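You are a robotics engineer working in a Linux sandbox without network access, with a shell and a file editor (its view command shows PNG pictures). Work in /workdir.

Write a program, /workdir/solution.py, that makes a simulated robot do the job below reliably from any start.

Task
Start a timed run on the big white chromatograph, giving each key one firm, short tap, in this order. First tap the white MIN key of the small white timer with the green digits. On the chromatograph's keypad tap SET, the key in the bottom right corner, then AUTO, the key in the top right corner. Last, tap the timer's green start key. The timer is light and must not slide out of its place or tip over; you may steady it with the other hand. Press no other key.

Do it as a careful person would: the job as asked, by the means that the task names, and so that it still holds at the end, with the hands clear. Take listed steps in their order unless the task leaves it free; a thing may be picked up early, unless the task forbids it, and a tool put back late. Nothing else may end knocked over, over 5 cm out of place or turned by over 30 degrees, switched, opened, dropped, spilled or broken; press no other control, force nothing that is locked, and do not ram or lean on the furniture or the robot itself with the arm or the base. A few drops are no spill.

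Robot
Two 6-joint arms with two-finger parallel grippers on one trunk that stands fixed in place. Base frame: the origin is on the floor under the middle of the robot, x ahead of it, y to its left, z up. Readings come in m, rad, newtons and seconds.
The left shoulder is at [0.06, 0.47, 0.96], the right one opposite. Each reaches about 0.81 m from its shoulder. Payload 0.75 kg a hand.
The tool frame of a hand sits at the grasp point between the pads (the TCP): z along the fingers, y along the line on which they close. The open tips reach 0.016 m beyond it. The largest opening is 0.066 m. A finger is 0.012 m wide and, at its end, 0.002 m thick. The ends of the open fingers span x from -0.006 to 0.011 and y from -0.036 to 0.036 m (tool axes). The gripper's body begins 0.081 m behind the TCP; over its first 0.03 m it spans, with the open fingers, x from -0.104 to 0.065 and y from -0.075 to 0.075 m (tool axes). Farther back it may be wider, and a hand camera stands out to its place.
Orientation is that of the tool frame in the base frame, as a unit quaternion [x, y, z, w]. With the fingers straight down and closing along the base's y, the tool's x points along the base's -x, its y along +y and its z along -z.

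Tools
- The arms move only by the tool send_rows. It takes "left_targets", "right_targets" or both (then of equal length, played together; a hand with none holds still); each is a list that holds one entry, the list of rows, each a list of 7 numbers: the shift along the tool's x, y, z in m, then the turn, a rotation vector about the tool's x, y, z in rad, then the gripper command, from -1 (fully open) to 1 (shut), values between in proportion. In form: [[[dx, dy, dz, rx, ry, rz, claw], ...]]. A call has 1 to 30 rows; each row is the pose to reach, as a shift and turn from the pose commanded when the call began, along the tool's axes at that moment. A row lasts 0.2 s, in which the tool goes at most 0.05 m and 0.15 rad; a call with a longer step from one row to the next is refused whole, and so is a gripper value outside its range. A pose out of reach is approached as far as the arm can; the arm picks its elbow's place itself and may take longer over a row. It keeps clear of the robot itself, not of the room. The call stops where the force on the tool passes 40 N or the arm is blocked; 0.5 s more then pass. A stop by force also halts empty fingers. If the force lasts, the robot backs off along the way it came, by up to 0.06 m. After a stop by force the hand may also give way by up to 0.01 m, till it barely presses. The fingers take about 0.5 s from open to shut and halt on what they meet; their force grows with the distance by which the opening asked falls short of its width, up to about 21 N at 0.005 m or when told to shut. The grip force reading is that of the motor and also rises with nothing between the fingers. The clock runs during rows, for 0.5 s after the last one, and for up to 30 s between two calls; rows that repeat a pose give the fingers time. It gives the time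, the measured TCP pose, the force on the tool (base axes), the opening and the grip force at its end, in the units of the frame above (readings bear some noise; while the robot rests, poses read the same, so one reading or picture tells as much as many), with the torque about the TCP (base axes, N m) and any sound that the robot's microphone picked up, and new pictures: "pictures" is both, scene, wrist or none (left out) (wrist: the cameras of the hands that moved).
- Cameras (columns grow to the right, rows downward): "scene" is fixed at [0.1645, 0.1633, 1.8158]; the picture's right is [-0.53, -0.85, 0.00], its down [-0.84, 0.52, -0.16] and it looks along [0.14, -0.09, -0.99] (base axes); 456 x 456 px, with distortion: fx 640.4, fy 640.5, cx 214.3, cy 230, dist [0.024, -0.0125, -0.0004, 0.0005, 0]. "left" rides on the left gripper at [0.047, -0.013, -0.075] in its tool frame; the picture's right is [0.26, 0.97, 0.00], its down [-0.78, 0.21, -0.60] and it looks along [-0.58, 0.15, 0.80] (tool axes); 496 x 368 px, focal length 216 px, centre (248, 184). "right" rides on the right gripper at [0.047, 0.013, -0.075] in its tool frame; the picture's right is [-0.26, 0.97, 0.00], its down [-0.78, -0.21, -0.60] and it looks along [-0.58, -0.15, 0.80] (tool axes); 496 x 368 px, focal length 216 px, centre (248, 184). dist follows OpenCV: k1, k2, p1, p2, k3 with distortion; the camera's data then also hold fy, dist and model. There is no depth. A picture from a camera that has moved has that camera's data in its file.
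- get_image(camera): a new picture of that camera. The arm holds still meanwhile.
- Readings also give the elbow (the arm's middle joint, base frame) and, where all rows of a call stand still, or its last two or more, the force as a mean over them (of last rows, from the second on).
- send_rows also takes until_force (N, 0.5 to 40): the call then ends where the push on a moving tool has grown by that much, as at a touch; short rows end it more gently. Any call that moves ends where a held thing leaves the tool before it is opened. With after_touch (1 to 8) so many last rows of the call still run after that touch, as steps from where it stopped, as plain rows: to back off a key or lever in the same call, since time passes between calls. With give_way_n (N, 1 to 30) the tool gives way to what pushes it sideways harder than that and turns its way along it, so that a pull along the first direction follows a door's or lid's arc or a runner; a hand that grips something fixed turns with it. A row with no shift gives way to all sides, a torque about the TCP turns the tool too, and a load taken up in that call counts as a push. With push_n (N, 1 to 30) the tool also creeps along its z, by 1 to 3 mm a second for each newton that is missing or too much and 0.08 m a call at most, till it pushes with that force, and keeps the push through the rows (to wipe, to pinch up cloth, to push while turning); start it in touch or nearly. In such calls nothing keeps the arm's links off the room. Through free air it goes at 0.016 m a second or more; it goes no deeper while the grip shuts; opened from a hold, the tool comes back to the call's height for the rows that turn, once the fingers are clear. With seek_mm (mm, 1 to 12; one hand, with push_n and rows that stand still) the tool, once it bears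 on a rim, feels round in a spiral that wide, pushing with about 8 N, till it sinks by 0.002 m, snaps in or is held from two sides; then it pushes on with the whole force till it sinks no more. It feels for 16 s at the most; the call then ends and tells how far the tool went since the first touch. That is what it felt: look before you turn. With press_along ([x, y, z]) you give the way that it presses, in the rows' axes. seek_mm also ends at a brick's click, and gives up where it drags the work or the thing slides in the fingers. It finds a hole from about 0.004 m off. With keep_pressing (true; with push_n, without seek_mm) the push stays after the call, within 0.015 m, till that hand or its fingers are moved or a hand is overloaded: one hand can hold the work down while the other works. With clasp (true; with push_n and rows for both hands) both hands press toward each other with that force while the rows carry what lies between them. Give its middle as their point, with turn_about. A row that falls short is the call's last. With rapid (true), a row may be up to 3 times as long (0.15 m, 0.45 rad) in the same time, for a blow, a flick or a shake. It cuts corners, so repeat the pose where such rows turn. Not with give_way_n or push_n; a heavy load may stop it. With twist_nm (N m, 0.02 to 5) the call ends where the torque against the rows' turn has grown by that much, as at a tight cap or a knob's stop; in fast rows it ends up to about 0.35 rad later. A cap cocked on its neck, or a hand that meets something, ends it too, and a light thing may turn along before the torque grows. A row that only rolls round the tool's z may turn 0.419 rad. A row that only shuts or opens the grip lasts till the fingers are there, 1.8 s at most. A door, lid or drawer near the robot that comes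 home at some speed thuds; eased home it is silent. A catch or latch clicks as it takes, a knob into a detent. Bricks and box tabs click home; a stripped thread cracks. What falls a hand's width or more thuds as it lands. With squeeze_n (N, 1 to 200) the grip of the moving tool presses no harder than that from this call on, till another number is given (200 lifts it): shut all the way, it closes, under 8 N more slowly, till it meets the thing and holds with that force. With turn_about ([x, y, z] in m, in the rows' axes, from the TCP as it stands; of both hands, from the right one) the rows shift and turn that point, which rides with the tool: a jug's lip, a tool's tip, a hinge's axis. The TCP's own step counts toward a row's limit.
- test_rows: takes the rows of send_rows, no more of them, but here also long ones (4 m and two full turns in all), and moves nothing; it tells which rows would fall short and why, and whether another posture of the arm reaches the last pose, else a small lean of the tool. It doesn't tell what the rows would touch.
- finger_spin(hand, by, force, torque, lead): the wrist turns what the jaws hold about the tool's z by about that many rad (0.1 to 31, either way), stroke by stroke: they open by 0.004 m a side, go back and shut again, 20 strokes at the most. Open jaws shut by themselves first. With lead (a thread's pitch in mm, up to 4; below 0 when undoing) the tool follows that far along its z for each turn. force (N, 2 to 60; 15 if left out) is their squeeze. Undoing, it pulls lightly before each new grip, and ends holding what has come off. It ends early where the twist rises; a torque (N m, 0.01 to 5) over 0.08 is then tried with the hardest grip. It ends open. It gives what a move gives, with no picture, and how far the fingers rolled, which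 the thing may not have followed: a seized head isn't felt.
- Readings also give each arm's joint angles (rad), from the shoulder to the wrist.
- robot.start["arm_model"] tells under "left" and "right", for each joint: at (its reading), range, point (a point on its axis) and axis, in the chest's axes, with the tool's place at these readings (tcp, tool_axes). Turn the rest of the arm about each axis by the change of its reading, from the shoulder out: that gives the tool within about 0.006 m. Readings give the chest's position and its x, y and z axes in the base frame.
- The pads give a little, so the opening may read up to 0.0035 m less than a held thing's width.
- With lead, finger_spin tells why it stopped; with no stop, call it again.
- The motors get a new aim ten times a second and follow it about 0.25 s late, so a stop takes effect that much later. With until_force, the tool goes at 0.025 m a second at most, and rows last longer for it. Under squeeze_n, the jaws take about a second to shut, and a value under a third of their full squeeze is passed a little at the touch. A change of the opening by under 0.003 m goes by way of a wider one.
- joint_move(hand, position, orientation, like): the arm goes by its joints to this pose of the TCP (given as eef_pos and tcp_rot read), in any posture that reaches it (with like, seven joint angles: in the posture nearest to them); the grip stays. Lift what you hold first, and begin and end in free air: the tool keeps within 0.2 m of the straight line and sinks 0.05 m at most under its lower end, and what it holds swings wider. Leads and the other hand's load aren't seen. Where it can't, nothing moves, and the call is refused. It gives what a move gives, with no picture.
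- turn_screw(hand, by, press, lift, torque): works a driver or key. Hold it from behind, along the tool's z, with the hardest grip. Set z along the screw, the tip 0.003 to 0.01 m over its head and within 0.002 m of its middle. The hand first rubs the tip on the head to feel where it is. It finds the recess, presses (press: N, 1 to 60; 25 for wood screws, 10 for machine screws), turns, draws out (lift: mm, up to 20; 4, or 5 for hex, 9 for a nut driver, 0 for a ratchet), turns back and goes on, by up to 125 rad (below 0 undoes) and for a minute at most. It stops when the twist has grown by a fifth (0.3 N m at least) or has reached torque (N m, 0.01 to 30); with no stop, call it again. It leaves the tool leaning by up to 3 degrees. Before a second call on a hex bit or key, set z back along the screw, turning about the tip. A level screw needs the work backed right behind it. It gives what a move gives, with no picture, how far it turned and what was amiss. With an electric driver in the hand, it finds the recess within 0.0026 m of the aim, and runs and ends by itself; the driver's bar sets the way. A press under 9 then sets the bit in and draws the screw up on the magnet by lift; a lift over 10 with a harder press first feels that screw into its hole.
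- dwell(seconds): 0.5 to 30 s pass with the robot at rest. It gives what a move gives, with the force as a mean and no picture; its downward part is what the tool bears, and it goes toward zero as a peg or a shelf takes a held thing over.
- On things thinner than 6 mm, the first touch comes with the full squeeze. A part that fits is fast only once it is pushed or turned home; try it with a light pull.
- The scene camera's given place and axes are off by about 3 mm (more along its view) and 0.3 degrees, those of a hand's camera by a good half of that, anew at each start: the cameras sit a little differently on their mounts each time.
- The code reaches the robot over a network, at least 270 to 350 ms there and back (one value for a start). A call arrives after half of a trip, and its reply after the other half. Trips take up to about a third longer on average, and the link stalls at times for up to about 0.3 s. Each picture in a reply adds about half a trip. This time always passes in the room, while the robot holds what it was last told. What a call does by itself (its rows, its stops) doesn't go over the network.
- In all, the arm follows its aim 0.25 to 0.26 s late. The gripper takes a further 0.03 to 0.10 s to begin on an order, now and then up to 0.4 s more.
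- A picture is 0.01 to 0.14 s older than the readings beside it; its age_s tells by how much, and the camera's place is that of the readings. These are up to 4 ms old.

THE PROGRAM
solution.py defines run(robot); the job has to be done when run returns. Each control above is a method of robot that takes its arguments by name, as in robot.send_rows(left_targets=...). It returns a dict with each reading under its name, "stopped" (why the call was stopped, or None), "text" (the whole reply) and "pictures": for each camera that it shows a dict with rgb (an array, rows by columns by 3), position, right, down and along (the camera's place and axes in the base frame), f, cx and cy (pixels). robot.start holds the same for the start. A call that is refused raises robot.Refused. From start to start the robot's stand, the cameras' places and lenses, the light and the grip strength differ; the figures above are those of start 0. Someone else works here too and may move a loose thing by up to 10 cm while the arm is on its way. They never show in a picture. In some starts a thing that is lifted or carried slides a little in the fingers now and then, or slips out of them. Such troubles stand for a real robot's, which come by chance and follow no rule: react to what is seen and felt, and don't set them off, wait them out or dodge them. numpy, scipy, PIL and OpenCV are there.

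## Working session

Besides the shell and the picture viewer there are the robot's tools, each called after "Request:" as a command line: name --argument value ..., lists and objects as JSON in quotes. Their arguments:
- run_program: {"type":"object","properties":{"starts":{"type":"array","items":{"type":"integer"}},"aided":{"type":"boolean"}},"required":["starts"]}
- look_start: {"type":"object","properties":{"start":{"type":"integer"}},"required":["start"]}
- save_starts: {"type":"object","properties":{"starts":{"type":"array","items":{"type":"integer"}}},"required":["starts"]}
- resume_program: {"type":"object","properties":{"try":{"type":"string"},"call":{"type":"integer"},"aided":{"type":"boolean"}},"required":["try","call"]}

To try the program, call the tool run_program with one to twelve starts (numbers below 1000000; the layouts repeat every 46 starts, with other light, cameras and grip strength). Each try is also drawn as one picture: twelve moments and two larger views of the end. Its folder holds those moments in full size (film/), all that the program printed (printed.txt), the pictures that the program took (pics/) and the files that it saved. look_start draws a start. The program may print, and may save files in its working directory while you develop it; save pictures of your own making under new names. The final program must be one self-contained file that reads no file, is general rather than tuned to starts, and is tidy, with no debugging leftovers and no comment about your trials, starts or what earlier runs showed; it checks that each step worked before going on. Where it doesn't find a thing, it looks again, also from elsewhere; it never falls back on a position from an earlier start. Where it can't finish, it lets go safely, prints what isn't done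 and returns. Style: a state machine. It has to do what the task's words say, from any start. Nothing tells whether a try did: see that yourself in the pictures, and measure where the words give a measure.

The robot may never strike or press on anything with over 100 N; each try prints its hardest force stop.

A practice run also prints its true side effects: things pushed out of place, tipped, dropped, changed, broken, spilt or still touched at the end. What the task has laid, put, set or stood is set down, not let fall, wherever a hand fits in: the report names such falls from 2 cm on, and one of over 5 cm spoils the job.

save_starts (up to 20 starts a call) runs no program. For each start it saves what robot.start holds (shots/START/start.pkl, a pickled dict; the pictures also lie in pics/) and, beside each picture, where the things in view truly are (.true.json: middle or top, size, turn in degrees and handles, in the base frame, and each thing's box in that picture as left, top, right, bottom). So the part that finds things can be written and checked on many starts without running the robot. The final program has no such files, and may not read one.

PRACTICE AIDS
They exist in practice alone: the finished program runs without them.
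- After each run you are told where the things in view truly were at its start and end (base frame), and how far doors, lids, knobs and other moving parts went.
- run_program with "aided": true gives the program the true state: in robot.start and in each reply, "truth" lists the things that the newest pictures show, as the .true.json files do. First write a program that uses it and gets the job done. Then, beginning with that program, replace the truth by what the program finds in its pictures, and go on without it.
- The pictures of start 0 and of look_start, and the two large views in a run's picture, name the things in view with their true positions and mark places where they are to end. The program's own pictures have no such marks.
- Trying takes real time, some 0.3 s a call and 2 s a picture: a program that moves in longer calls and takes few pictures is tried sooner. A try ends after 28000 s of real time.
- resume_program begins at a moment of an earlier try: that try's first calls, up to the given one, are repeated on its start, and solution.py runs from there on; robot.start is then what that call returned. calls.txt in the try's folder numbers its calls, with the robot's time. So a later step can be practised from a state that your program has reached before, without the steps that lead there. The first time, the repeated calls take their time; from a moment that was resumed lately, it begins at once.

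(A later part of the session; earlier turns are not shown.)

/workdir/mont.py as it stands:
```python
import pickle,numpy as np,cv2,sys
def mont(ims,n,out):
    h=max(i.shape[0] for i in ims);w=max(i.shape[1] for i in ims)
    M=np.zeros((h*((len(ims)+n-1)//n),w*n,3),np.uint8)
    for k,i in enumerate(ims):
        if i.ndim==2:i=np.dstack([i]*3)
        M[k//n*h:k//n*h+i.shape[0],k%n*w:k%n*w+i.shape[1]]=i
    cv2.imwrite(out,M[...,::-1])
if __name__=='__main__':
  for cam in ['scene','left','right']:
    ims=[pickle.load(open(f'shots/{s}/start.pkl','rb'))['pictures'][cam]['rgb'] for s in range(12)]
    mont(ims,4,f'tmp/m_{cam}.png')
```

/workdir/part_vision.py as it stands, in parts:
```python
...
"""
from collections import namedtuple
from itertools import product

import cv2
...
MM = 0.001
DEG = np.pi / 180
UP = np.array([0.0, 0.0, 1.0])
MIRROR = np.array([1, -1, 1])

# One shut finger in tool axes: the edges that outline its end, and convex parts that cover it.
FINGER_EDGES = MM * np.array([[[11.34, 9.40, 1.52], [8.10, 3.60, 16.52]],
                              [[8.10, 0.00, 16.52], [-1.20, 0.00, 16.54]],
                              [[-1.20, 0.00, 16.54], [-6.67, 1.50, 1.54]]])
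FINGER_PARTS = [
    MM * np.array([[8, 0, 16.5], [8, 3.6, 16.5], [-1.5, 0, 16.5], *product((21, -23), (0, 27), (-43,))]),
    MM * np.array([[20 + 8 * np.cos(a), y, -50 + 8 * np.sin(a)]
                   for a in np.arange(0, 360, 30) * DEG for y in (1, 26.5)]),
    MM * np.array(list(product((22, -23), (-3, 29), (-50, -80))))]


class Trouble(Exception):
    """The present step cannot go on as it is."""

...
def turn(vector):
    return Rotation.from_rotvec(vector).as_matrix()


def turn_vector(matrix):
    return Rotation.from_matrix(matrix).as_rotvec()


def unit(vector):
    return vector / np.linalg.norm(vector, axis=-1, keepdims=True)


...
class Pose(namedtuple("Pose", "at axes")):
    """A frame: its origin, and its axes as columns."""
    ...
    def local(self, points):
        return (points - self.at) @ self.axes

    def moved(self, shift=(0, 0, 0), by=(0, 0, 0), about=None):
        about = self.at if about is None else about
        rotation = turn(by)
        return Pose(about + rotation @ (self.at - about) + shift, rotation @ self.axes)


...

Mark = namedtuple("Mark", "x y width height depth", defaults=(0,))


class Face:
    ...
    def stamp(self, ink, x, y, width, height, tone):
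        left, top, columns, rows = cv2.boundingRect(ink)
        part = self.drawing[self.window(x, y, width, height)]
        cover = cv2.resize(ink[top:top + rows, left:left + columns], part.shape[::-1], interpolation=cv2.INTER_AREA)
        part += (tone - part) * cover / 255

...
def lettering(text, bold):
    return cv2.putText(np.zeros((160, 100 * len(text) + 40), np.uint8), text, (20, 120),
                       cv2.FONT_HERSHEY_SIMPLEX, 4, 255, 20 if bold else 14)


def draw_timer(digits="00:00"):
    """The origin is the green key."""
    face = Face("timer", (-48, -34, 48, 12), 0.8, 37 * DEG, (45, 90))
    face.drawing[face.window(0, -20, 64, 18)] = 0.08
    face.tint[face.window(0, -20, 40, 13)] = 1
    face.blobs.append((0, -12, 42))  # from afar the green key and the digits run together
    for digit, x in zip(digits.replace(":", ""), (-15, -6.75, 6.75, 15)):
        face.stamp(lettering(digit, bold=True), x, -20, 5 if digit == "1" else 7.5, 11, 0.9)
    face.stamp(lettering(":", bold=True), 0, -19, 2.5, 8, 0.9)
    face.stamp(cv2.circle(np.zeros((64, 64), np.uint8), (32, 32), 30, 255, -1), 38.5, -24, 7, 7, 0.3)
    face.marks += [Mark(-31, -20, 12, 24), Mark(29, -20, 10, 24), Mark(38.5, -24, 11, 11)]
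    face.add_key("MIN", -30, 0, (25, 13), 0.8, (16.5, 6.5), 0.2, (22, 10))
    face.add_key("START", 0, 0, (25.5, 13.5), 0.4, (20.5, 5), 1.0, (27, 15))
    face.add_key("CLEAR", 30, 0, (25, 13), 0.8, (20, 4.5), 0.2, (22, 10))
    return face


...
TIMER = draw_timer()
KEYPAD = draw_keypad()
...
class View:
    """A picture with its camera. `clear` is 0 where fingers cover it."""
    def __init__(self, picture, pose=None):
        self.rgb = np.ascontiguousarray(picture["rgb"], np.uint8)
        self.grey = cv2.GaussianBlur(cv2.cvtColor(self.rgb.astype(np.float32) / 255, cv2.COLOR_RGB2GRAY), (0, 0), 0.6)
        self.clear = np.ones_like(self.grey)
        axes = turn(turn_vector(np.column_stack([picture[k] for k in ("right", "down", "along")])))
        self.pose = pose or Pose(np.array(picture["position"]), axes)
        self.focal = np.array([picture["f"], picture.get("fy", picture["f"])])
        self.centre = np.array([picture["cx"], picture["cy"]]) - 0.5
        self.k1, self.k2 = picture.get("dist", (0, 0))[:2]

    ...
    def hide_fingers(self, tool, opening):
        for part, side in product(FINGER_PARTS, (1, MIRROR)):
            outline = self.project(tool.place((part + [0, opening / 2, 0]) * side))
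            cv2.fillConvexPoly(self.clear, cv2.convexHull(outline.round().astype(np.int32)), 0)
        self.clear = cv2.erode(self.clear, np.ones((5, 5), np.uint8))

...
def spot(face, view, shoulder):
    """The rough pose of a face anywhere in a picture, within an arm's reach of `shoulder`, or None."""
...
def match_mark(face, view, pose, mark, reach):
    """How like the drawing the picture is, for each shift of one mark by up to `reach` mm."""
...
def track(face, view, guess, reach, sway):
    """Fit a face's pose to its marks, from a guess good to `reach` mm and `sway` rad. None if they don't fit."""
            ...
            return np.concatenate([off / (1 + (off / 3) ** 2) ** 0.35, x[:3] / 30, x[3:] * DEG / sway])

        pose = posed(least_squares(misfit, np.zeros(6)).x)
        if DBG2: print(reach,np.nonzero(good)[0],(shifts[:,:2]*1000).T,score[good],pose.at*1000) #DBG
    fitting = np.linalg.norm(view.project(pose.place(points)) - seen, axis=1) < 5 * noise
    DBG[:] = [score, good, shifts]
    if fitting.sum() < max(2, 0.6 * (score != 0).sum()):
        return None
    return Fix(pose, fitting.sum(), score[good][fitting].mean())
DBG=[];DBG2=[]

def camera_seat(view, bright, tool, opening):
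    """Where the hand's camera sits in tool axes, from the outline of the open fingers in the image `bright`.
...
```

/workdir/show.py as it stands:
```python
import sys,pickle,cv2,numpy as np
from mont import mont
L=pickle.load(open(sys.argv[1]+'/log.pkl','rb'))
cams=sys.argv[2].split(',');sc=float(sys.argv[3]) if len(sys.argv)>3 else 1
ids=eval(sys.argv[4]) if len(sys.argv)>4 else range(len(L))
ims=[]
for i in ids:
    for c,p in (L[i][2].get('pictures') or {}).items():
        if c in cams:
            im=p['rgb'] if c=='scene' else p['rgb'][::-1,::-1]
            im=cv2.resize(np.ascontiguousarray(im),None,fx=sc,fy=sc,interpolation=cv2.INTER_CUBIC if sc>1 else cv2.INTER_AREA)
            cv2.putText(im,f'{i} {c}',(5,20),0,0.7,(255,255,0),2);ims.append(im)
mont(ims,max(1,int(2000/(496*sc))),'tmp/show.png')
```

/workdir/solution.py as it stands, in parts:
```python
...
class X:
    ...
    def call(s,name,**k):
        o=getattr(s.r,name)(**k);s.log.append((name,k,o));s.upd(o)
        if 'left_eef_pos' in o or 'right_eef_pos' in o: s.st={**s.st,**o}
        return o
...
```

```bash
cd /workdir && python3 - <<'E'
s=open('part_vision.py').read()
open('tmp/part_vision_dbg.py','w').write(s)
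s=''.join(l for l in s.splitlines(True) if 'DBG' not in l)
s=s.replace("score[good][fitting].mean())\n","score[good][fitting].mean())\n\n")
s=s.replace("from collections import namedtuple\n","from collections import namedtuple\nfrom enum import Enum\n")
s=s.replace('def draw_timer(digits="00:00"):','def draw_timer(digit="0"):')
s=s.replace('''    """The origin is the green key."""''','''    """The timer with this digit in all four places. The origin is the green key."""''')
s=s.replace('''    for digit, x in zip(digits.replace(":", ""), (-15, -6.75, 6.75, 15)):
        face.stamp(lettering(digit, bold=True), x, -20, 5 if digit == "1" else 7.5, 11, 0.9)
''','''    for place in DIGIT_PLACES:
        face.stamp(lettering(digit, bold=True), place.x, place.y, 5 if digit == "1" else 7.5, 11, 0.9)
''')
s=s.replace('defaults=(0,))\n','defaults=(0,))\nDIGIT_PLACES = [Mark(x, -20, 8, 14) for x in (-15, -6.75, 6.75, 15)]\n')
s+='''

def read_timer(view, pose):
    """The four digits that the timer shows."""
    faces = {digit: draw_timer(digit) for digit in "0123456789"}
    return "".join(max(faces, key=lambda digit: match_mark(faces[digit], view, pose, place, 1).max())
                   for place in DIGIT_PLACES)
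'''
open('part_vision.py','w').write(s)
E
cat > part_main.py <<'E'


# ---------------------------------------------------------------- moving

class Arm:
    """One arm with its hand's camera.

    Friction keeps each joint a little behind its command, on the side that it came from (`lean`).
    Every row leads by that much, so that short moves and reversals come out true.
    """

    def __init__(self, robot, side):
        self.robot, self.side = robot, side
        start = robot.start
        model = start["arm_model"][side]
        chest = Pose(np.array(start["chest position"]), np.array(start["chest axes"]).T)
        self.turning = np.any(model["axis"], axis=1)
        self.rest = np.array(model["at"])[self.turning]
        self.pivots = chest.place(model["point"])[self.turning]
        self.hinges = unit(np.array(model["axis"])[self.turning] @ chest.axes.T)
        self.rest_tool = Pose(chest.place(model["tcp"]), squared_up(chest.axes @ np.array(model["tool_axes"]).T))
        self.shoulder = self.pivots[1]
        self.lean = np.zeros(6)
        self.grip = OPEN
        self.take_readings(start)

        camera = View(start["pictures"][side]).pose
        self.mount = Pose(self.tool.local(camera.at), self.tool.axes.T @ camera.axes)
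        self.mount_measured = False
        self.brightest = 0
        self.take_picture(start)

    def take_readings(self, reply):
        self.tool = Pose(np.array(reply[f"{self.side}_eef_pos"]),
                         Rotation.from_quat(reply[f"{self.side}_tcp_rot"]).as_matrix())
        self.joints = self.inverse(self.tool, np.array(reply[f"{self.side}_joint angles"])[self.turning])
        self.opening = reply[f"{self.side}_opening"]

    def take_picture(self, reply):
        self.view = View(reply["pictures"][self.side], self.tool.carry(self.mount))
        if self.grip == OPEN and not self.mount_measured:
            self.brightest = np.maximum(self.brightest, self.view.rgb.max(2))
            seat = camera_seat(self.view, self.brightest, self.tool, self.opening)
            if seat is not None:
                self.mount, self.mount_measured = Pose(seat, self.mount.axes), True
                self.view.pose = self.tool.carry(self.mount)
        self.view.hide_fingers(self.tool, self.opening)

    def forward(self, joints):
        """The tool's pose and the Jacobian at these joint angles."""
        link = Pose(np.zeros(3), np.eye(3))
        pivots, hinges = [], []
        for pivot, hinge, angle in zip(self.pivots, self.hinges, joints - self.rest):
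            pivots.append(link.place(pivot))
            hinges.append(link.axes @ hinge)
            link = link.moved(by=hinges[-1] * angle, about=pivots[-1])
        tool = link.carry(self.rest_tool)
        return tool, np.hstack([np.cross(hinges, tool.at - pivots), hinges]).T

    def inverse(self, pose, joints):
        for _ in range(40):
            tool, jacobian = self.forward(joints)
            error = np.append(*tool.way_to(pose))
            if np.abs(error).max() < 1e-6:
                break
            step = np.linalg.solve(jacobian.T @ jacobian + 1e-5 * np.eye(6), jacobian.T @ error)
            joints = joints + step * min(1, 0.3 / np.abs(step).max())
        return joints

    def ease(self, pose):
        """How freely the tool can move at a pose: 0 out of reach, or with a straight elbow or wrist."""
        tool, jacobian = self.forward(self.inverse(pose, self.joints))
        return np.linalg.svd(jacobian)[1][-1] * (np.linalg.norm(tool.at - pose.at) < MM)

    def command(self, joints, lean):
        outreach = np.linalg.norm((self.forward(joints)[0].at - self.shoulder)[:2])
        return self.forward(joints + lean * (JOINT_LAG + JOINT_LAG_PER_M * outreach))[0]

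    def play(self, poses, pictures):
        """Go through these poses, one a row, in one call."""
        joints, lean = self.joints, self.lean
        origin = self.command(joints, lean)
        rows = []
        for pose in poses:
            step = self.inverse(pose, joints) - joints
            joints, lean = joints + step, np.where(np.abs(step) > 2e-4, np.sign(step), lean)
            shift, by = origin.way_to(self.command(joints, lean))
            rows.append([*(shift @ origin.axes).tolist(), *(by @ origin.axes).tolist(), self.grip])
        reply = self.robot.send_rows(**{f"{self.side}_targets": [rows]}, pictures=pictures)
        self.lean = np.zeros(6) if reply["stopped"] else lean
        self.take_readings(reply)
        return reply

    def move(self, *goals, grip):
        """Go in straight lines through the goals, come to rest and take a picture."""
        poses = [self.tool]
        for goal in goals:
            begin = poses[-1]
            shift, by = begin.way_to(goal)
            count = int(np.ceil(max(np.linalg.norm(shift) / 0.022, np.linalg.norm(by) / 0.08, 1)))
            poses += [begin.moved(shift * part, by * part) for part in np.arange(1, count + 1) / count]
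        poses = poses[1:] + poses[-1:] * (2 if grip == self.grip else max(2, 7 - len(poses)))
        self.grip = grip
        while poses:
            reply = self.play(poses[:30], "none" if poses[30:] else "wrist")
            if reply["stopped"]:
                raise Trouble(f"the {self.side} arm was stopped: {reply['stopped']}")
            poses = poses[30:]
        self.take_picture(reply)


# ---------------------------------------------------------------- the job

def pointing(pitch, yaw):
    """Tool axes for fingers that point so many degrees down and to the left, with the camera underneath."""
    return turn(UP * yaw * DEG) @ turn([0, (90 + pitch) * DEG, 0])


# side: the arm that works this panel. attitudes: the hand's (pitch, yaw) to it, best first.
# way: the fingertip's direction of travel. survey: the distance from which the whole panel is seen.
# depth: how far the fingertip is sent below a key's top. aside: the shift from there that clears the hand.
# lookouts: places close to the trunk, with pitch and yaw, from which to search.
Station = namedtuple("Station", "face side attitudes way survey depth aside lookouts")

# The timer is tapped steeply from above, so that the push holds it to the bench.
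AT_TIMER = Station(TIMER, "right", [(55, 15), (55, 25), (50, 35), (55, 0), (45, 45)], pointing(65, 5)[:, 2],
                   0.13, 5 * MM, (-0.05, -0.08, 0.07),
                   [(0.27, -0.12, 1.00, 75, 10), (0.27, 0.02, 1.02, 80, 20), (0.27, -0.30, 1.00, 70, 10),
                    (0.27, -0.08, 0.92, 55, 15), (0.27, -0.45, 1.05, 75, 0)])
AT_KEYPAD = Station(KEYPAD, "left", [(20, -12), (25, -25)], pointing(10, -8)[:, 2],
                    0.12, 4.5 * MM, (-0.01, 0.02, 0.02),
                    [(0.27, 0.24, 1.08, 50, -12), (0.28, 0.20, 1.02, 30, -15), (0.27, 0.08, 1.06, 45, -25),
                     (0.28, 0.36, 1.08, 50, -10)])
STEPS = [(AT_TIMER, "MIN"), (AT_KEYPAD, "SET"), (AT_KEYPAD, "AUTO"), (AT_TIMER, "START")]

State = Enum("State", "FIND SURVEY CHECK AIM TAP RETREAT CLEAR RECOVER GIVE_UP DONE")


class Job:
    """For each key: FIND, SURVEY, CHECK, then AIM, TAP, RETREAT and CHECK again till the tap has taken."""

    def __init__(self, robot):
        self.robot = robot
        self.arms = {side: Arm(robot, side) for side in ("left", "right")}
        self.steps = list(STEPS)
        self.station = self.steps[0][0]
        self.panel = None  # pose of the panel in hand, as this arm's readings have it
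        self.attitude = None  # the tool's axes for tapping it
        self.begin_step()

    def begin_step(self):
        self.taps = 0
        self.troubles = 0
        self.clicked = False
        self.shown = None

    def run(self):
        state = State.FIND
        while state is not State.DONE:
            try:
                state = getattr(self, state.name.lower())()
            except (Trouble, self.robot.Refused) as trouble:
                print(f"{state.name}: {trouble}")
                self.troubles += 1
                if state is State.GIVE_UP:
                    return
                state = State.RECOVER if self.troubles <= MOST_TROUBLES else State.GIVE_UP

    @property
    def arm(self):
        return self.arms[self.station.side]

    @property
    def stance(self):
        """How the panel is turned from one that stands level and faces the robot."""
        return self.panel.axes @ self.station.face.level_axes.T

    def before(self, point, distance):
        """The tool's pose with the fingertip so far short of a point of the panel."""
        tip = self.panel.place(point) - distance * self.stance @ self.station.way
        return Pose(tip - self.attitude @ TIP, self.attitude)

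    def survey_pose(self):
        return self.before((0, 0, 0), self.station.survey)

    def backed_off(self):
        """The tool's pose straight back from the panel, where the fingers are free to open."""
        if self.panel is None:
            return self.arm.tool
        gap = -self.panel.local(self.arm.tool.place(TIP))[2]
        return self.arm.tool.moved(-np.clip(0.06 - gap, 0, 0.06) * self.stance @ self.station.way)

    def choose_attitude(self):
        key = self.station.face.keys[self.steps[0][1]]
        options = []
        for angles in self.station.attitudes:
            self.attitude = self.stance @ pointing(*angles)
            ease = min(self.arm.ease(self.before(key, 0)), self.arm.ease(self.survey_pose()))
            options.append((min(ease, ENOUGH_EASE), self.attitude))
        ease, self.attitude = max(options, key=lambda option: option[0])
        if ease == 0:
            raise Trouble(f"the {self.station.face.name} is out of reach")

    def follow_panel(self, reach, sway, marks):
        fix = track(self.station.face, self.arm.view, self.panel, reach, sway)
        if fix is None or fix.marks < marks:
            raise Trouble(f"the {self.station.face.name} is not where it was last seen")
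        self.panel = fix.pose

    def views(self):
        """Ever more pictures to search: the hand's own, the room's, then those from the lookouts."""
        yield self.arm.view
        yield View(self.robot.get_image(camera="scene")["pictures"]["scene"])
        for *at, pitch, yaw in self.station.lookouts:
            self.arm.move(self.drawn_in(), Pose(np.array(at), pointing(pitch, yaw)), grip=OPEN)
            yield self.arm.view

    def drawn_in(self):
        """The tool's pose near the trunk, where a hand that still points straight down has room to swing."""
        tool = self.arm.tool
        hanging = tool.axes[2, 2] < -np.cos(10 * DEG)
        return tool.moved([min(NEAR_TRUNK - tool.at[0], 0) * hanging, 0, 0])

    # ------------------------------------------------------------ the states

    def find(self):
        self.panel = None
        for view in self.views():
            self.panel = spot(self.station.face, view, self.arm.shoulder)
            if self.panel is not None and self.arm.mount_measured:
                return State.SURVEY
        raise Trouble(f"the {self.station.face.name} was not found")

    def survey(self):
        for _ in range(3):
            self.choose_attitude()
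            self.arm.move(self.drawn_in(), self.survey_pose(), grip=OPEN)
            self.panel = spot(self.station.face, self.arm.view, self.arm.shoulder) or self.panel
            self.follow_panel(12, 5 * DEG, marks=3)
            self.follow_panel(4, 5 * DEG, marks=4)
            if np.linalg.norm(self.survey_pose().at - self.arm.tool.at) < 0.04:
                return State.CHECK
        raise Trouble(f"the hand doesn't get in front of the {self.station.face.name}")

    def check(self):
        taken = self.clicked
        if self.station is AT_TIMER:
            digits = read_timer(self.arm.view, self.panel)
            self.shown = digits if self.taps == 0 else self.shown
        if not taken:
            if self.taps == MOST_TAPS:
                return State.GIVE_UP
            return State.AIM
        self.steps.pop(0)
        self.begin_step()
        return State.CHECK if self.steps and self.steps[0][0] is self.station else State.CLEAR

    def aim(self):
        key = self.station.face.keys[self.steps[0][1]]
        self.choose_attitude()
        for distance, tolerance in APPROACH:
            for _ in range(4):
                self.arm.move(self.before(key, distance), grip=SHUT)
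                self.follow_panel(15, 0.5 * DEG, marks=2)
                if np.linalg.norm(self.before(key, distance).place(TIP) - self.arm.tool.place(TIP)) < tolerance:
                    break
            else:
                raise Trouble("the fingertip doesn't settle in front of the key")
        if self.arm.opening > 3 * MM:
            raise Trouble("the fingers are not shut")
        return State.TAP

    def tap(self):
        key = self.station.face.keys[self.steps[0][1]]
        self.attitude = self.arm.tool.axes
        pressed = self.before(key, -self.station.depth - self.taps * DEEPER)
        stroke = [self.before(key, 3 * MM), pressed, pressed, self.before(key, 0.015), self.before(key, 0.03)]
        reply = self.arm.play(stroke, "none")
        self.taps += 1
        self.clicked = "click" in (reply.get("heard") or "")
        return State.RETREAT

    def retreat(self):
        self.arm.move(self.backed_off(), self.survey_pose(), grip=OPEN)
        self.follow_panel(15, 3 * DEG, marks=4)
        return State.CHECK

    def clear(self):
        self.arm.move(self.arm.tool.moved(self.station.aside), grip=OPEN)
        if not self.steps:
            return State.DONE
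        self.station = self.steps[0][0]
        return State.FIND

    def recover(self):
        self.arm.move(self.backed_off(), grip=self.arm.grip)
        self.arm.move(self.arm.tool, grip=OPEN)
        return State.FIND if self.steps else State.DONE

    def give_up(self):
        print("Not done:", ", ".join(f"{key} on the {station.face.name}" for station, key in self.steps))
        self.arm.move(self.backed_off(), grip=self.arm.grip)
        return State.DONE


def run(robot):
    Job(robot).run()
E
python3 - <<'E'
s=open('/workdir/part_vision.py').read()
s=s.replace('''MIRROR = np.array([1, -1, 1])
''','''MIRROR = np.array([1, -1, 1])
OPEN, SHUT = -1, 1

TIP = MM * np.array([-3, 0, 16.5])  # the edge of the shut fingers that meets a key, in tool axes
APPROACH = [(0.070, 0.025), (0.030, 0.009), (0.012, 0.004)]  # distances from a key to look at, with tolerances
DEEPER = 2 * MM  # added to a tap after one that didn't take
MOST_TAPS = 4
MOST_TROUBLES = 6
NEAR_TRUNK = 0.27
ENOUGH_EASE = 0.05

# How far friction keeps each joint behind its command (rad); the shoulder's lag grows with the outreach.
JOINT_LAG = np.array([0.003, 0, 0.006, 0.003, 0.003, 0])
JOINT_LAG_PER_M = np.array([0, 0.030, 0, 0, 0, 0])
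''')
s=s.replace('''def unit(vector):''','''def squared_up(axes):
    return turn(turn_vector(axes))


def unit(vector):''')
s=s.replace('turn(turn_vector(np.column_stack([picture[k] for k in ("right", "down", "along")])))','squared_up(np.column_stack([picture[k] for k in ("right", "down", "along")]))')
s=s.replace('''    def moved(self, shift''','''    def carry(self, pose):
        return Pose(self.place(pose.at), self.axes @ pose.axes)

    def way_to(self, pose):
        return pose.at - self.at, turn_vector(pose.axes @ self.axes.T)

    def moved(self, shift''')
open('/workdir/part_vision.py','w').write(s)
E
cat > part_dev.py <<'E'


# ---- development only
import pickle as _pk, time as _tm, traceback as _tb
class _Rec:
    def __init__(s,r): s._r=r;s.start=r.start;s.Refused=r.Refused;s.log=[('start',{},r.start)];s.notes=[]
    def __getattr__(s,n):
        def f(**k):
            o=getattr(s._r,n)(**k);s.log.append((n,k,o));return o
        return f
def run(robot):
    np.set_printoptions(precision=1,suppress=True,linewidth=200)
    r=_Rec(robot);G=globals()
    def note(*a): r.notes.append(' '.join(map(str,(len(r.log)-1,)+a)))
    try:
        j=Job(r)
        note('seat',[(a.mount_measured,a.mount.at*1000) for a in j.arms.values()])
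        def wrap(n):
            g=getattr(j,n)
            def f(*a,**k):
                try: out=g(*a,**k)
                except Exception as e: note(n,'EXC',e);raise
                o=r.log[-1][2]
                if n=='follow_panel':
                    key=j.station.face.keys[j.steps[0][1]]
                    note('  tip',j.steps[0][1],(j.panel.local(j.arm.tool.place(TIP))-key)*1000,'marks',_last[0].marks,'%.2f'%_last[0].score,'stance',turn_vector(j.stance)/DEG,'at',j.panel.at*1000)
                elif n=='tap':
                    note('TAP',j.steps[0][1],o.get('heard'),o['stopped'],o['time']);print('TAP',j.steps[0][1],o.get('heard'),o['stopped'],o['time'])
                else: note(n,'->',out.name,o.get('time'))
                return out
            setattr(j,n,f)
        for n in 'find survey check aim tap retreat clear recover give_up follow_panel'.split(): wrap(n)
        _last=[None];t0=G['track'];r0=G['read_timer']
        def tr(*a,**k): _last[0]=t0(*a,**k);return _last[0]
        def rd(*a,**k): d=r0(*a,**k);note('  digits',d);print('digits',d);return d
        G['track']=tr;G['read_timer']=rd
        j.run()
    except Exception: print(_tb.format_exc())
    finally:
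        _pk.dump(r.log,open('log.pkl','wb'));open('notes.txt','w').write('\n'.join(r.notes)+'\n')
E
cat > mk.sh <<'E'
cd /workdir; if [ "$1" = final ]; then cat part_vision.py part_main.py > solution.py; else cat part_vision.py part_main.py part_dev.py $1 > solution.py; fi; cat part_vision.py part_main.py > sol.py; python3 -c "import solution"
E
sh mk.sh; cat > t7.py <<'E'
from sol import *
import pickle,os
np.set_printoptions(precision=3,suppress=True,linewidth=200)
class R: pass
bad=[];d=[]
for s in sorted(map(int,os.listdir('shots'))):
    r=R();r.start=pickle.load(open(f'shots/{s}/start.pkl','rb'))
    for h in ('left','right'):
        a=Arm(r,h)
        if not a.mount_measured: bad.append((s,h))
        else: d.append(a.mount.at*[1,1 if h=='right' else -1,1]*1000)
print(bad,np.mean(d,0),np.std(d,0))
a=Arm(r,'right')
for p in [(.5,0,.738),(.55,-.05,.738),(.52,.02,.738),(.5,.06,.738),(.5,.1,.738),(.55,.05,.738),(.43,-.1,.738),(.5,-.18,.738)]:
    print(p,np.array([[a.ease(Pose(np.array(p)-d*AT_TIMER.way-pointing(*an)@TIP,pointing(*an))) for an in AT_TIMER.attitudes] for d in (0,.13)]).ravel())
a=Arm(r,'left')
for p in [(.432,.188,.837),(.432,.188,1.017),(.482,.138,.837),(.482,.138,1.017),(.432,.234,.98)]:
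    print(p,np.array([[a.ease(Pose(np.array(p)-d*AT_KEYPAD.way-pointing(*an)@TIP,pointing(*an))) for an in AT_KEYPAD.attitudes] for d in (0,.12)]).ravel())
for st in (AT_TIMER,AT_KEYPAD):
    a=Arm(r,st.side)
    for *at,p,y in st.lookouts: P=Pose(np.array(at),pointing(p,y));print(at,a.ease(P).round(3),a.inverse(P,a.joints))
E
python3 t7.py
```

```text
[(31, 'left')] [ 47.2    12.437 -74.76 ] [1.504 1.201 1.863]
(0.5, 0, 0.738) [0.094 0.094 0.059 0.081 0.007 0.12  0.122 0.098 0.108 0.048]
(0.55, -0.05, 0.738) [0.094 0.094 0.057 0.088 0.014 0.123 0.124 0.093 0.116 0.047]
(0.52, 0.02, 0.738) [0.076 0.085 0.076 0.046 0.038 0.106 0.113 0.107 0.086 0.069]
(0.5, 0.06, 0.738) [0.05  0.068 0.078 0.    0.052 0.087 0.099 0.106 0.055 0.082]
(0.5, 0.1, 0.738) [0.    0.    0.053 0.    0.068 0.038 0.064 0.089 0.    0.093]
(0.55, 0.05, 0.738) [0.    0.031 0.066 0.    0.084 0.069 0.083 0.1   0.014 0.1  ]
(0.43, -0.1, 0.738) [0.077 0.05  0.048 0.116 0.105 0.124 0.098 0.048 0.151 0.023]
(0.5, -0.18, 0.738) [0.046 0.021 0.055 0.088 0.082 0.09  0.069 0.019 0.129 0.031]
(0.432, 0.188, 0.837) [0.154 0.143 0.133 0.108]
(0.432, 0.188, 1.017) [0.116 0.058 0.147 0.1  ]
(0.482, 0.138, 0.837) [0.153 0.14  0.153 0.127]
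(0.482, 0.138, 1.017) [0.118 0.06  0.15  0.097]
(0.432, 0.234, 0.98) [0.102 0.056 0.112 0.068]
[0.27, -0.12, 1.0] 0.163 [ 1.134  0.078  1.7   -0.227  1.22   1.022]
[0.27, 0.02, 1.02] 0.081 [ 1.215  0.571  0.879 -0.132  1.579  0.857]
[0.27, -0.3, 1.0] 0.135 [ 0.837 -0.458  2.257 -0.241  1.076  0.748]
[0.27, -0.08, 0.92] 0.161 [ 1.302  0.204  1.923 -0.738  0.825  1.502]
[0.27, -0.45, 1.05] 0.106 [ 0.126 -0.672  2.206 -0.033  1.348  0.128]
[0.27, 0.24, 1.08] 0.141 [ 1.177 -0.457  2.103 -0.623  1.136  1.132]
[0.28, 0.2, 1.02] 0.146 [ 1.34  -0.299  2.373 -1.264  0.927  1.835]
[0.27, 0.08, 1.06] 0.162 [ 1.328 -0.043  1.819 -0.74   0.953  1.205]
[0.28, 0.36, 1.08] 0.077 [ 0.753 -0.79   2.296 -0.414  1.062  0.674]
```

Request:
run_program --starts '[0]' --aided true

```text
start 0: the program ran to its end; ended at 74 s after 27 calls; force stops 0; side effects: none; picture: runs/008_start0/film.png
truly, at the start (base frame, m): timer min key middle [0.501, 0.0, 0.738], slid to -0.0 (shut 0.0, open 0.002); set key on the white chromatograph middle [0.432, 0.188, 0.837], slid to -0.0 (shut 0.0, open 0.002); auto key on the white chromatograph middle [0.432, 0.188, 1.017], slid to -0.0 (shut 0.0, open 0.002); timer start key middle [0.501, -0.03, 0.738], slid to -0.0 (shut 0.0, open 0.002); start key on the white chromatograph middle [0.432, 0.28, 1.017], slid to -0.0 (shut 0.0, open 0.002); stop key on the white chromatograph middle [0.432, 0.234, 1.017], slid to -0.0 (shut 0.0, open 0.002); heat key on the white chromatograph middle [0.432, 0.28, 0.981], slid to -0.0 (shut 0.0, open 0.002); cool key on the white chromatograph middle [0.432, 0.234, 0.981], slid to -0.0 (shut 0.0, open 0.002); wash vial middle [0.505, 0.2, 1.223], turned -91.0 degrees; seven key on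 the white chromatograph middle [0.432, 0.28, 0.945], slid to -0.0 (shut 0.0, open 0.002); sampler carousel middle [0.54, 0.235, 1.214], turned to 0.0 degrees (shut 0.0, open 360.0); ignite key on the white chromatograph middle [0.432, 0.188, 0.981], slid to -0.0 (shut 0.0, open 0.002); eight key on the white chromatograph middle [0.432, 0.234, 0.945], slid to -0.0 (shut 0.0, open 0.002); four key on the white chromatograph middle [0.432, 0.28, 0.909], slid to -0.0 (shut 0.0, open 0.002); nine key on the white chromatograph middle [0.432, 0.188, 0.945], slid to -0.0 (shut 0.0, open 0.002); five key on the white chromatograph middle [0.432, 0.234, 0.909], slid to -0.0 (shut 0.0, open 0.002)
truly, at the end (base frame, m): timer min key middle [0.502, 0.0, 0.738], slid to -0.0 (shut 0.0, open 0.002); set key on the white chromatograph middle [0.432, 0.188, 0.837], slid to -0.0 (shut 0.0, open 0.002); auto key on the white chromatograph middle [0.432, 0.188, 1.017], slid to -0.0 (shut 0.0, open 0.002); timer start key middle [0.502, -0.03, 0.738], slid to -0.0 (shut 0.0, open 0.002); start key on the white chromatograph middle [0.432, 0.28, 1.017], slid to -0.0 (shut 0.0, open 0.002); stop key on the white chromatograph middle [0.432, 0.234, 1.017], slid to -0.0 (shut 0.0, open 0.002); heat key on the white chromatograph middle [0.432, 0.28, 0.981], slid to -0.0 (shut 0.0, open 0.002); cool key on the white chromatograph middle [0.432, 0.234, 0.981], slid to -0.0 (shut 0.0, open 0.002); seven key on the white chromatograph middle [0.432, 0.28, 0.945], slid to -0.0 (shut 0.0, open 0.002); eight key on the white chromatograph middle [0.432, 0.234, 0.945], slid to -0.0 (shut 0.0, open 0.002); ignite key on the white chromatograph middle [0.432, 0.188, 0.981], slid to -0.0 (shut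 0.0, open 0.002); nine key on the white chromatograph middle [0.432, 0.188, 0.945], slid to -0.0 (shut 0.0, open 0.002); four key on the white chromatograph middle [0.432, 0.28, 0.909], slid to -0.0 (shut 0.0, open 0.002); five key on the white chromatograph middle [0.432, 0.234, 0.909], slid to -0.0 (shut 0.0, open 0.002); six key on the white chromatograph middle [0.432, 0.188, 0.909], slid to -0.0 (shut 0.0, open 0.002); one key on the white chromatograph middle [0.432, 0.28, 0.873], slid to -0.0 (shut 0.0, open 0.002)
truly, parts that move: timer min key slides from 0 (shut) to 2 (open) mm: -0 at the start, -0 to -0 on the way, -0 at the end; set key on the white chromatograph slides from 0 (shut) to 2 (open) mm: -0 at the start, -0 to -0 on the way, -0 at the end; auto key on the white chromatograph slides from 0 (shut) to 2 (open) mm: -0 at the start, -0 to -0 on the way, -0 at the end; timer start key slides from 0 (shut) to 2 (open) mm: -0 at the start, -0 to -0 on the way, -0 at the end; start key on the white chromatograph slides from 0 (shut) to 2 (open) mm: -0 at the start, -0 to -0 on the way, -0 at the end; stop key on the white chromatograph slides from 0 (shut) to 2 (open) mm: -0 at the start, -0 to -0 on the way, -0 at the end; heat key on the white chromatograph slides from 0 (shut) to 2 (open) mm: -0 at the start, -0 to -0 on the way, -0 at the end; cool key on the white chromatograph slides from 0 (shut) to 2 (open) mm: -0 at the start, -0 to -0 on the way, -0 at the end
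digits 0000
TAP MIN click None 13.5
digits 0100
TAP SET click, click None 39.0
TAP AUTO click None 51.7
digits 0200
TAP START click, click None 68.1
digits 0057
```

```bash
cd /workdir && cat runs/008_start0/notes.txt; python3 show.py runs/008_start0 right,left 0.66
```

```text
0 seat [(True, array([ 48.5, -14. , -77.3])), (True, array([ 46.2,  11.9, -72.6]))]
0 find -> SURVEY 0.0
1   tip MIN [  52.   -47.1 -114.6] marks 6 0.95 stance [-3.6  6.9  1.9] at [504.4 -37.6 737.9]
1   tip MIN [  52.8  -44.4 -115.1] marks 6 0.95 stance [-3.9  8.2  1.6] at [504.2 -37.6 738.2]
1 survey -> CHECK 4.6
1   digits 0000
1 check -> AIM 4.6
2   tip MIN [  4.2 -29.3 -59.1] marks 6 0.94 stance [-3.8  8.   1.6] at [503.7 -35.7 739.1]
3   tip MIN [  2.5 -15.2 -26.8] marks 5 0.89 stance [-4.1  7.6  1.6] at [503.5 -34.  738.9]
4   tip MIN [ 1.4 -5.8 -9.8] marks 4 0.90 stance [-4.3  7.4  1.6] at [502.8 -33.  738.2]
4 aim -> TAP 11.3
5 TAP MIN click None 13.5
6   tip MIN [  27.2  -62.9 -114.4] marks 6 0.94 stance [-3.   6.5  2.5] at [504.  -39.5 738.3]
6 retreat -> CHECK 16.0
6   digits 0100
6 check -> CLEAR 16.0
7 clear -> FIND 19.1
8 find -> SURVEY None
9   tip SET [ -57.6 -203.3 -122.1] marks 9 0.94 stance [-1.5  2.2  1.8] at [427.3 240.3 971.8]
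9   tip SET [ -57.7 -203.2 -122.1] marks 9 0.94 stance [-1.5  2.2  1.8] at [427.3 240.3 971.8]
9 survey -> CHECK 27.2
9 check -> AIM 27.2
10   tip SET [ -0.6  -8.7 -76.6] marks 5 0.95 stance [-1.2  2.1  2.7] at [436.  249.  975.9]
11   tip SET [ -6.4  -3.6 -29. ] marks 4 0.94 stance [-1.3  2.   2.6] at [435.9 247.6 977.2]
12   tip SET [ -2.9  -1.2 -11.7] marks 3 0.92 stance [-1.3  2.   2.7] at [435.5 246.9 977.6]
12 aim -> TAP 36.6
13 TAP SET click, click None 39.0
14   tip SET [ -66.5 -170.1 -112.1] marks 12 0.95 stance [-1.7  2.2  1.7] at [429.2 241.9 973.1]
14 retreat -> CHECK 42.5
14 check -> CHECK 42.5
14 check -> AIM 42.5
15   tip AUTO [-12.5 -12.  -68. ] marks 9 0.94 stance [-1.8  2.2  1.8] at [427.3 239.6 973.4]
16   tip AUTO [ -4.2  -2.8 -29.2] marks 8 0.93 stance [-1.9  2.1  1.9] at [428.  239.2 975.1]
17   tip AUTO [ -2.   -1.6 -10.8] marks 7 0.92 stance [-1.9  2.   1.8] at [428.1 238.8 975.9]
17 aim -> TAP 49.3
18 TAP AUTO click None 51.7
19   tip AUTO [ -58.8   11.8 -118.2] marks 12 0.95 stance [-1.7  2.3  1.7] at [428.8 242.2 972.4]
19 retreat -> CHECK 54.2
19 check -> CLEAR 54.2
20 clear -> FIND 56.4
20 find -> SURVEY 56.4
21   tip START [  18.7  -42.8 -118.9] marks 6 0.95 stance [-3.8  6.8  1.8] at [504.1 -37.3 738.1]
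21   tip START [  19.5  -39.7 -119.4] marks 6 0.95 stance [-4.   8.3  1.5] at [503.8 -37.3 738.4]
21 survey -> CHECK 59.3
21   digits 0200
21 check -> AIM 59.3
22   tip START [  5.4 -34.2 -59.2] marks 6 0.94 stance [-4.   8.2  1.6] at [502.2 -36.2 737.4]
23   tip START [  2.8 -14.4 -27.4] marks 3 0.90 stance [-4.1  8.2  1.8] at [502.2 -33.9 736.3]
24   tip START [  1.   -6.8 -10.9] marks 2 0.86 stance [-4.1  8.2  1.7] at [502.2 -33.  736.4]
24 aim -> TAP 66.0
25 TAP START click, click None 68.1
26   tip START [  -0.8  -60.7 -114. ] marks 6 0.94 stance [-3.1  7.   2. ] at [504.8 -38.9 738.5]
26 retreat -> CHECK 70.6
26   digits 0057
26 check -> CLEAR 70.6
27 clear -> DONE 73.6
```

View /workdir/tmp/show.png

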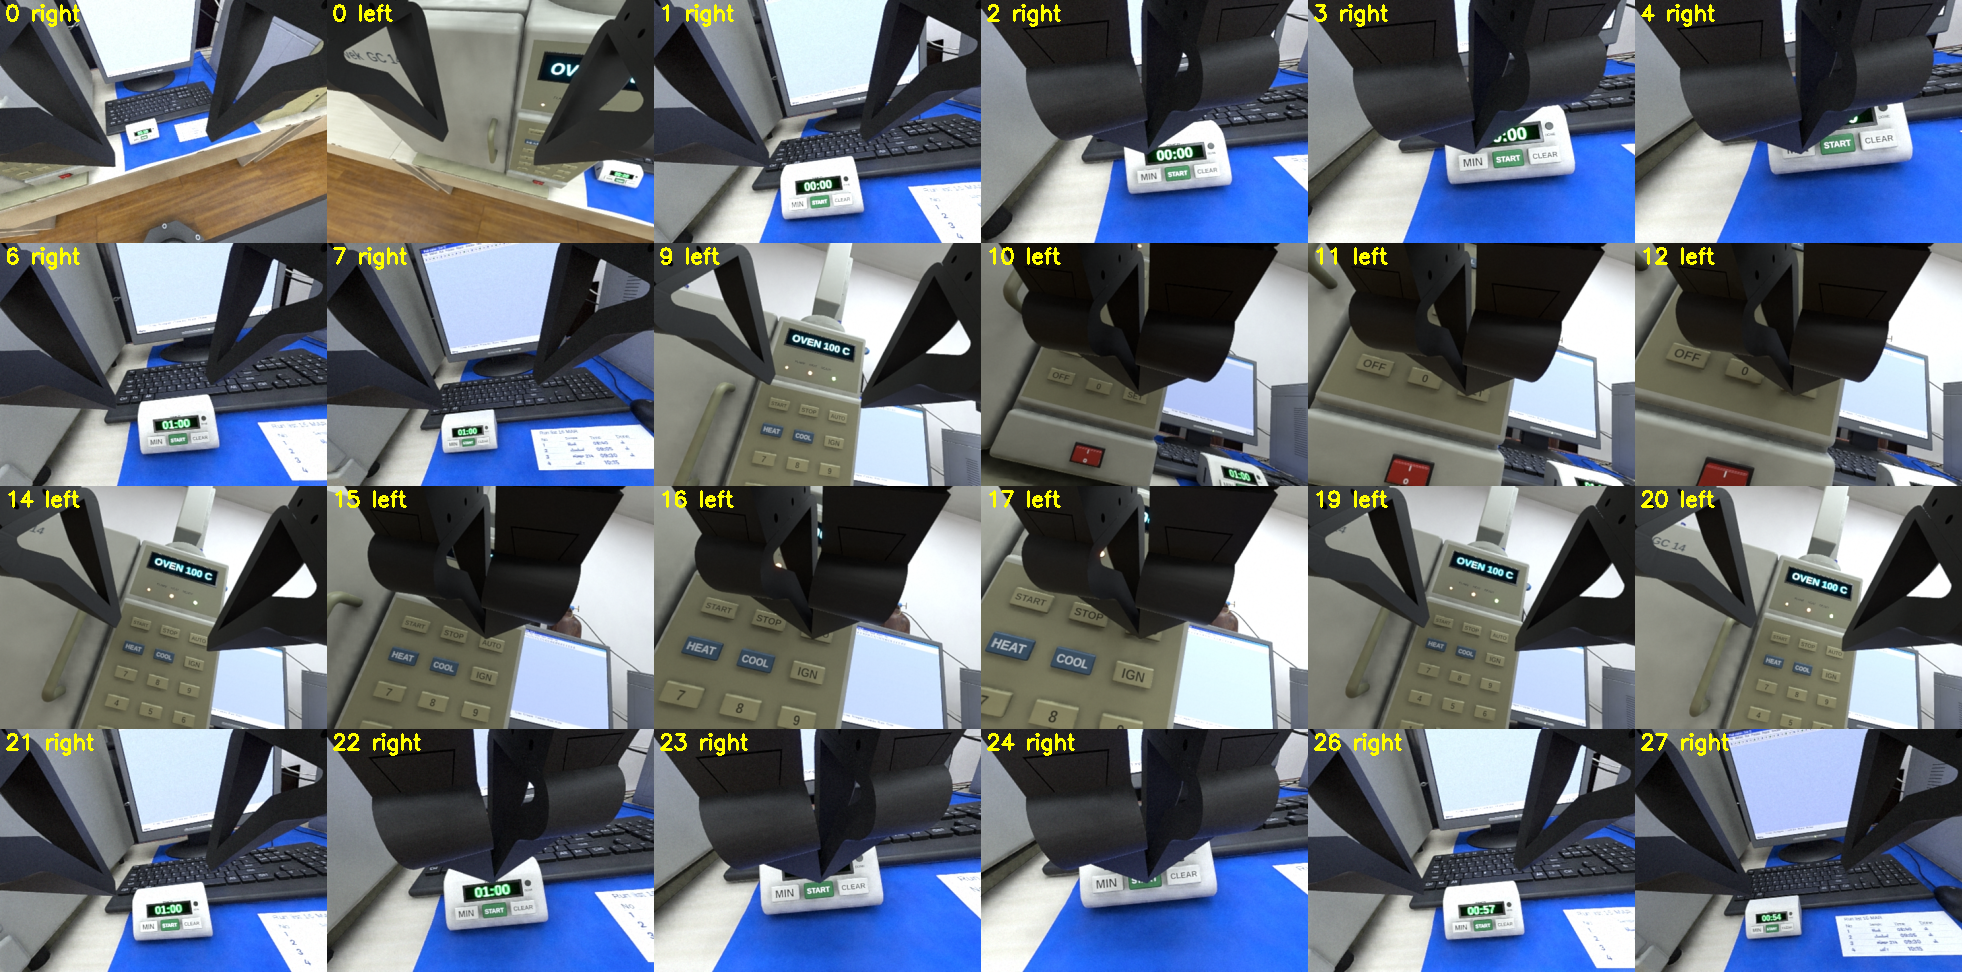

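```bash
cd /workdir && cat > x1.py <<'E'

def run(robot):
    np.set_printoptions(precision=1,suppress=True,linewidth=200)
    r=_Rec(robot)
    try:
        j=Job(r)
        for kn in ('timer min key','set key on the white chromatograph'):
            j.station=j.steps[0][0];j.find();j.survey()
            key=j.station.face.keys[j.steps[0][1]];B=lambda d:j.before(key,d*MM)
            def now(o): return [t.get('now') for t in o.get('truth') or [] if t['name']==kn]
            for prof in ([[3,-5,-5],[15,30]],[[3,-5,-5],[15,30]],[[3,-3,-3],[15,30]],[[3,-5,15,30]],[[3,-5,15,30]],[[3,-5,-5,15,30]],[[3,-5,-5,-5,-5,15,30]],[[3,-1,-5,15,30]]):
                j.aim();j.attitude=j.arm.tool.axes;out=[]
                for p in prof:
                    o=j.arm.play([B(d) for d in p],'wrist' if p[-1]<0 else 'none');out+=[o.get('heard'),o['stopped']]
                    if p[-1]<0: out+=[now(o),o[j.arm.side+'_contact_force']]
                if j.station is AT_TIMER:
                    j.retreat();out.append(read_timer(j.arm.view,j.panel));out.append([t['centre'] for t in r.log[-1][2]['truth'] if t['name']==kn])
                print(prof,*out)
            j.retreat();j.steps.pop(0);j.clear()
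    except Exception: print(_tb.format_exc())
    finally: _pk.dump(r.log,open('log.pkl','wb'))
E
sh mk.sh x1.py
```

```text
(no output)
```

Request:
run_program --starts '[0]' --aided true

```text
start 0: the program ran to its end; ended at 188 s after 85 calls; force stops 0; side effects: none; picture: runs/009_start0/film.png
truly, at the start (base frame, m): timer min key middle [0.501, 0.0, 0.738], slid to -0.0 (shut 0.0, open 0.002); set key on the white chromatograph middle [0.432, 0.188, 0.837], slid to -0.0 (shut 0.0, open 0.002); auto key on the white chromatograph middle [0.432, 0.188, 1.017], slid to -0.0 (shut 0.0, open 0.002); timer start key middle [0.501, -0.03, 0.738], slid to -0.0 (shut 0.0, open 0.002); start key on the white chromatograph middle [0.432, 0.28, 1.017], slid to -0.0 (shut 0.0, open 0.002); stop key on the white chromatograph middle [0.432, 0.234, 1.017], slid to -0.0 (shut 0.0, open 0.002); heat key on the white chromatograph middle [0.432, 0.28, 0.981], slid to -0.0 (shut 0.0, open 0.002); cool key on the white chromatograph middle [0.432, 0.234, 0.981], slid to -0.0 (shut 0.0, open 0.002); wash vial middle [0.505, 0.2, 1.223], turned -91.0 degrees; seven key on the white chromatograph middle [0.432, 0.28, 0.945], slid to -0.0 (shut 0.0, open 0.002); sampler carousel middle [0.54, 0.235, 1.214], turned to 0.0 degrees (shut 0.0, open 360.0); ignite key on the white chromatograph middle [0.432, 0.188, 0.981], slid to -0.0 (shut 0.0, open 0.002); eight key on the white chromatograph middle [0.432, 0.234, 0.945], slid to -0.0 (shut 0.0, open 0.002); four key on the white chromatograph middle [0.432, 0.28, 0.909], slid to -0.0 (shut 0.0, open 0.002); nine key on the white chromatograph middle [0.432, 0.188, 0.945], slid to -0.0 (shut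 0.0, open 0.002); five key on the white chromatograph middle [0.432, 0.234, 0.909], slid to -0.0 (shut 0.0, open 0.002)
truly, at the end (base frame, m): timer min key middle [0.503, 0.001, 0.738], slid to -0.0 (shut 0.0, open 0.002); set key on the white chromatograph middle [0.432, 0.188, 0.837], slid to -0.0 (shut 0.0, open 0.002); auto key on the white chromatograph middle [0.432, 0.188, 1.017], slid to -0.0 (shut 0.0, open 0.002); timer start key middle [0.502, -0.029, 0.738], slid to -0.0 (shut 0.0, open 0.002); start key on the white chromatograph middle [0.432, 0.28, 1.017], slid to -0.0 (shut 0.0, open 0.002); stop key on the white chromatograph middle [0.432, 0.234, 1.017], slid to -0.0 (shut 0.0, open 0.002); heat key on the white chromatograph middle [0.432, 0.28, 0.981], slid to -0.0 (shut 0.0, open 0.002); cool key on the white chromatograph middle [0.432, 0.234, 0.981], slid to -0.0 (shut 0.0, open 0.002); seven key on the white chromatograph middle [0.432, 0.28, 0.945], slid to -0.0 (shut 0.0, open 0.002); eight key on the white chromatograph middle [0.432, 0.234, 0.945], slid to -0.0 (shut 0.0, open 0.002); ignite key on the white chromatograph middle [0.432, 0.188, 0.981], slid to -0.0 (shut 0.0, open 0.002); four key on the white chromatograph middle [0.432, 0.28, 0.909], slid to -0.0 (shut 0.0, open 0.002); nine key on the white chromatograph middle [0.432, 0.188, 0.945], slid to -0.0 (shut 0.0, open 0.002); five key on the white chromatograph middle [0.432, 0.234, 0.909], slid to -0.0 (shut 0.0, open 0.002); six key on the white chromatograph middle [0.432, 0.188, 0.909], slid to -0.0 (shut 0.0, open 0.002); one key on the white chromatograph middle [0.432, 0.28, 0.873], slid to -0.0 (shut 0.0, open 0.002)
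truly, parts that move: timer min key slides from 0 (shut) to 2 (open) mm: -0 at the start, -0 to 2 on the way, -0 at the end; set key on the white chromatograph slides from 0 (shut) to 2 (open) mm: -0 at the start, -0 to 2 on the way, -0 at the end; auto key on the white chromatograph slides from 0 (shut) to 2 (open) mm: -0 at the start, -0 to -0 on the way, -0 at the end; timer start key slides from 0 (shut) to 2 (open) mm: -0 at the start, -0 to -0 on the way, -0 at the end; start key on the white chromatograph slides from 0 (shut) to 2 (open) mm: -0 at the start, -0 to -0 on the way, -0 at the end; stop key on the white chromatograph slides from 0 (shut) to 2 (open) mm: -0 at the start, -0 to -0 on the way, -0 at the end; heat key on the white chromatograph slides from 0 (shut) to 2 (open) mm: -0 at the start, -0 to -0 on the way, -0 at the end; cool key on the white chromatograph slides from 0 (shut) to 2 (open) mm: -0 at the start, -0 to -0 on the way, -0 at the end
[[3, -5, -5], [15, 30]] click None [0.002] [-17.8, -21.1, 9.2] click None 0100 [[0.502, 0.0, 0.738]]
[[3, -5, -5], [15, 30]] click None [0.002] [-16.9, -20.1, 9.2] None None 0200 [[0.502, 0.001, 0.738]]
[[3, -3, -3], [15, 30]] click None [0.0016] [-15.7, -19.1, 7.2] click None 0300 [[0.502, 0.001, 0.738]]
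[[3, -5, 15, 30]] None None 0300 [[0.502, 0.001, 0.738]]
[[3, -5, 15, 30]] None None 0300 [[0.502, 0.001, 0.738]]
[[3, -5, -5, 15, 30]] click, click None 0400 [[0.502, 0.001, 0.738]]
[[3, -5, -5, -5, -5, 15, 30]] click, click None 0500 [[0.503, 0.001, 0.738]]
[[3, -1, -5, 15, 30]] click None 0600 [[0.503, 0.001, 0.738]]
[[3, -5, -5], [15, 30]] click, click None [0.002] [-23.1, 15.6, 14.7] None None
[[3, -5, -5], [15, 30]] click, click None [0.002] [-18.2, 10.9, 10.8] None None
[[3, -3, -3], [15, 30]] click None [0.002] [-11.5, 9.1, 9.7] None None
[[3, -5, 15, 30]] None None
[[3, -5, 15, 30]] click None
[[3, -5, -5, 15, 30]] click, click None
[[3, -5, -5, -5, -5, 15, 30]] click, click None
[[3, -1, -5, 15, 30]] click None
```

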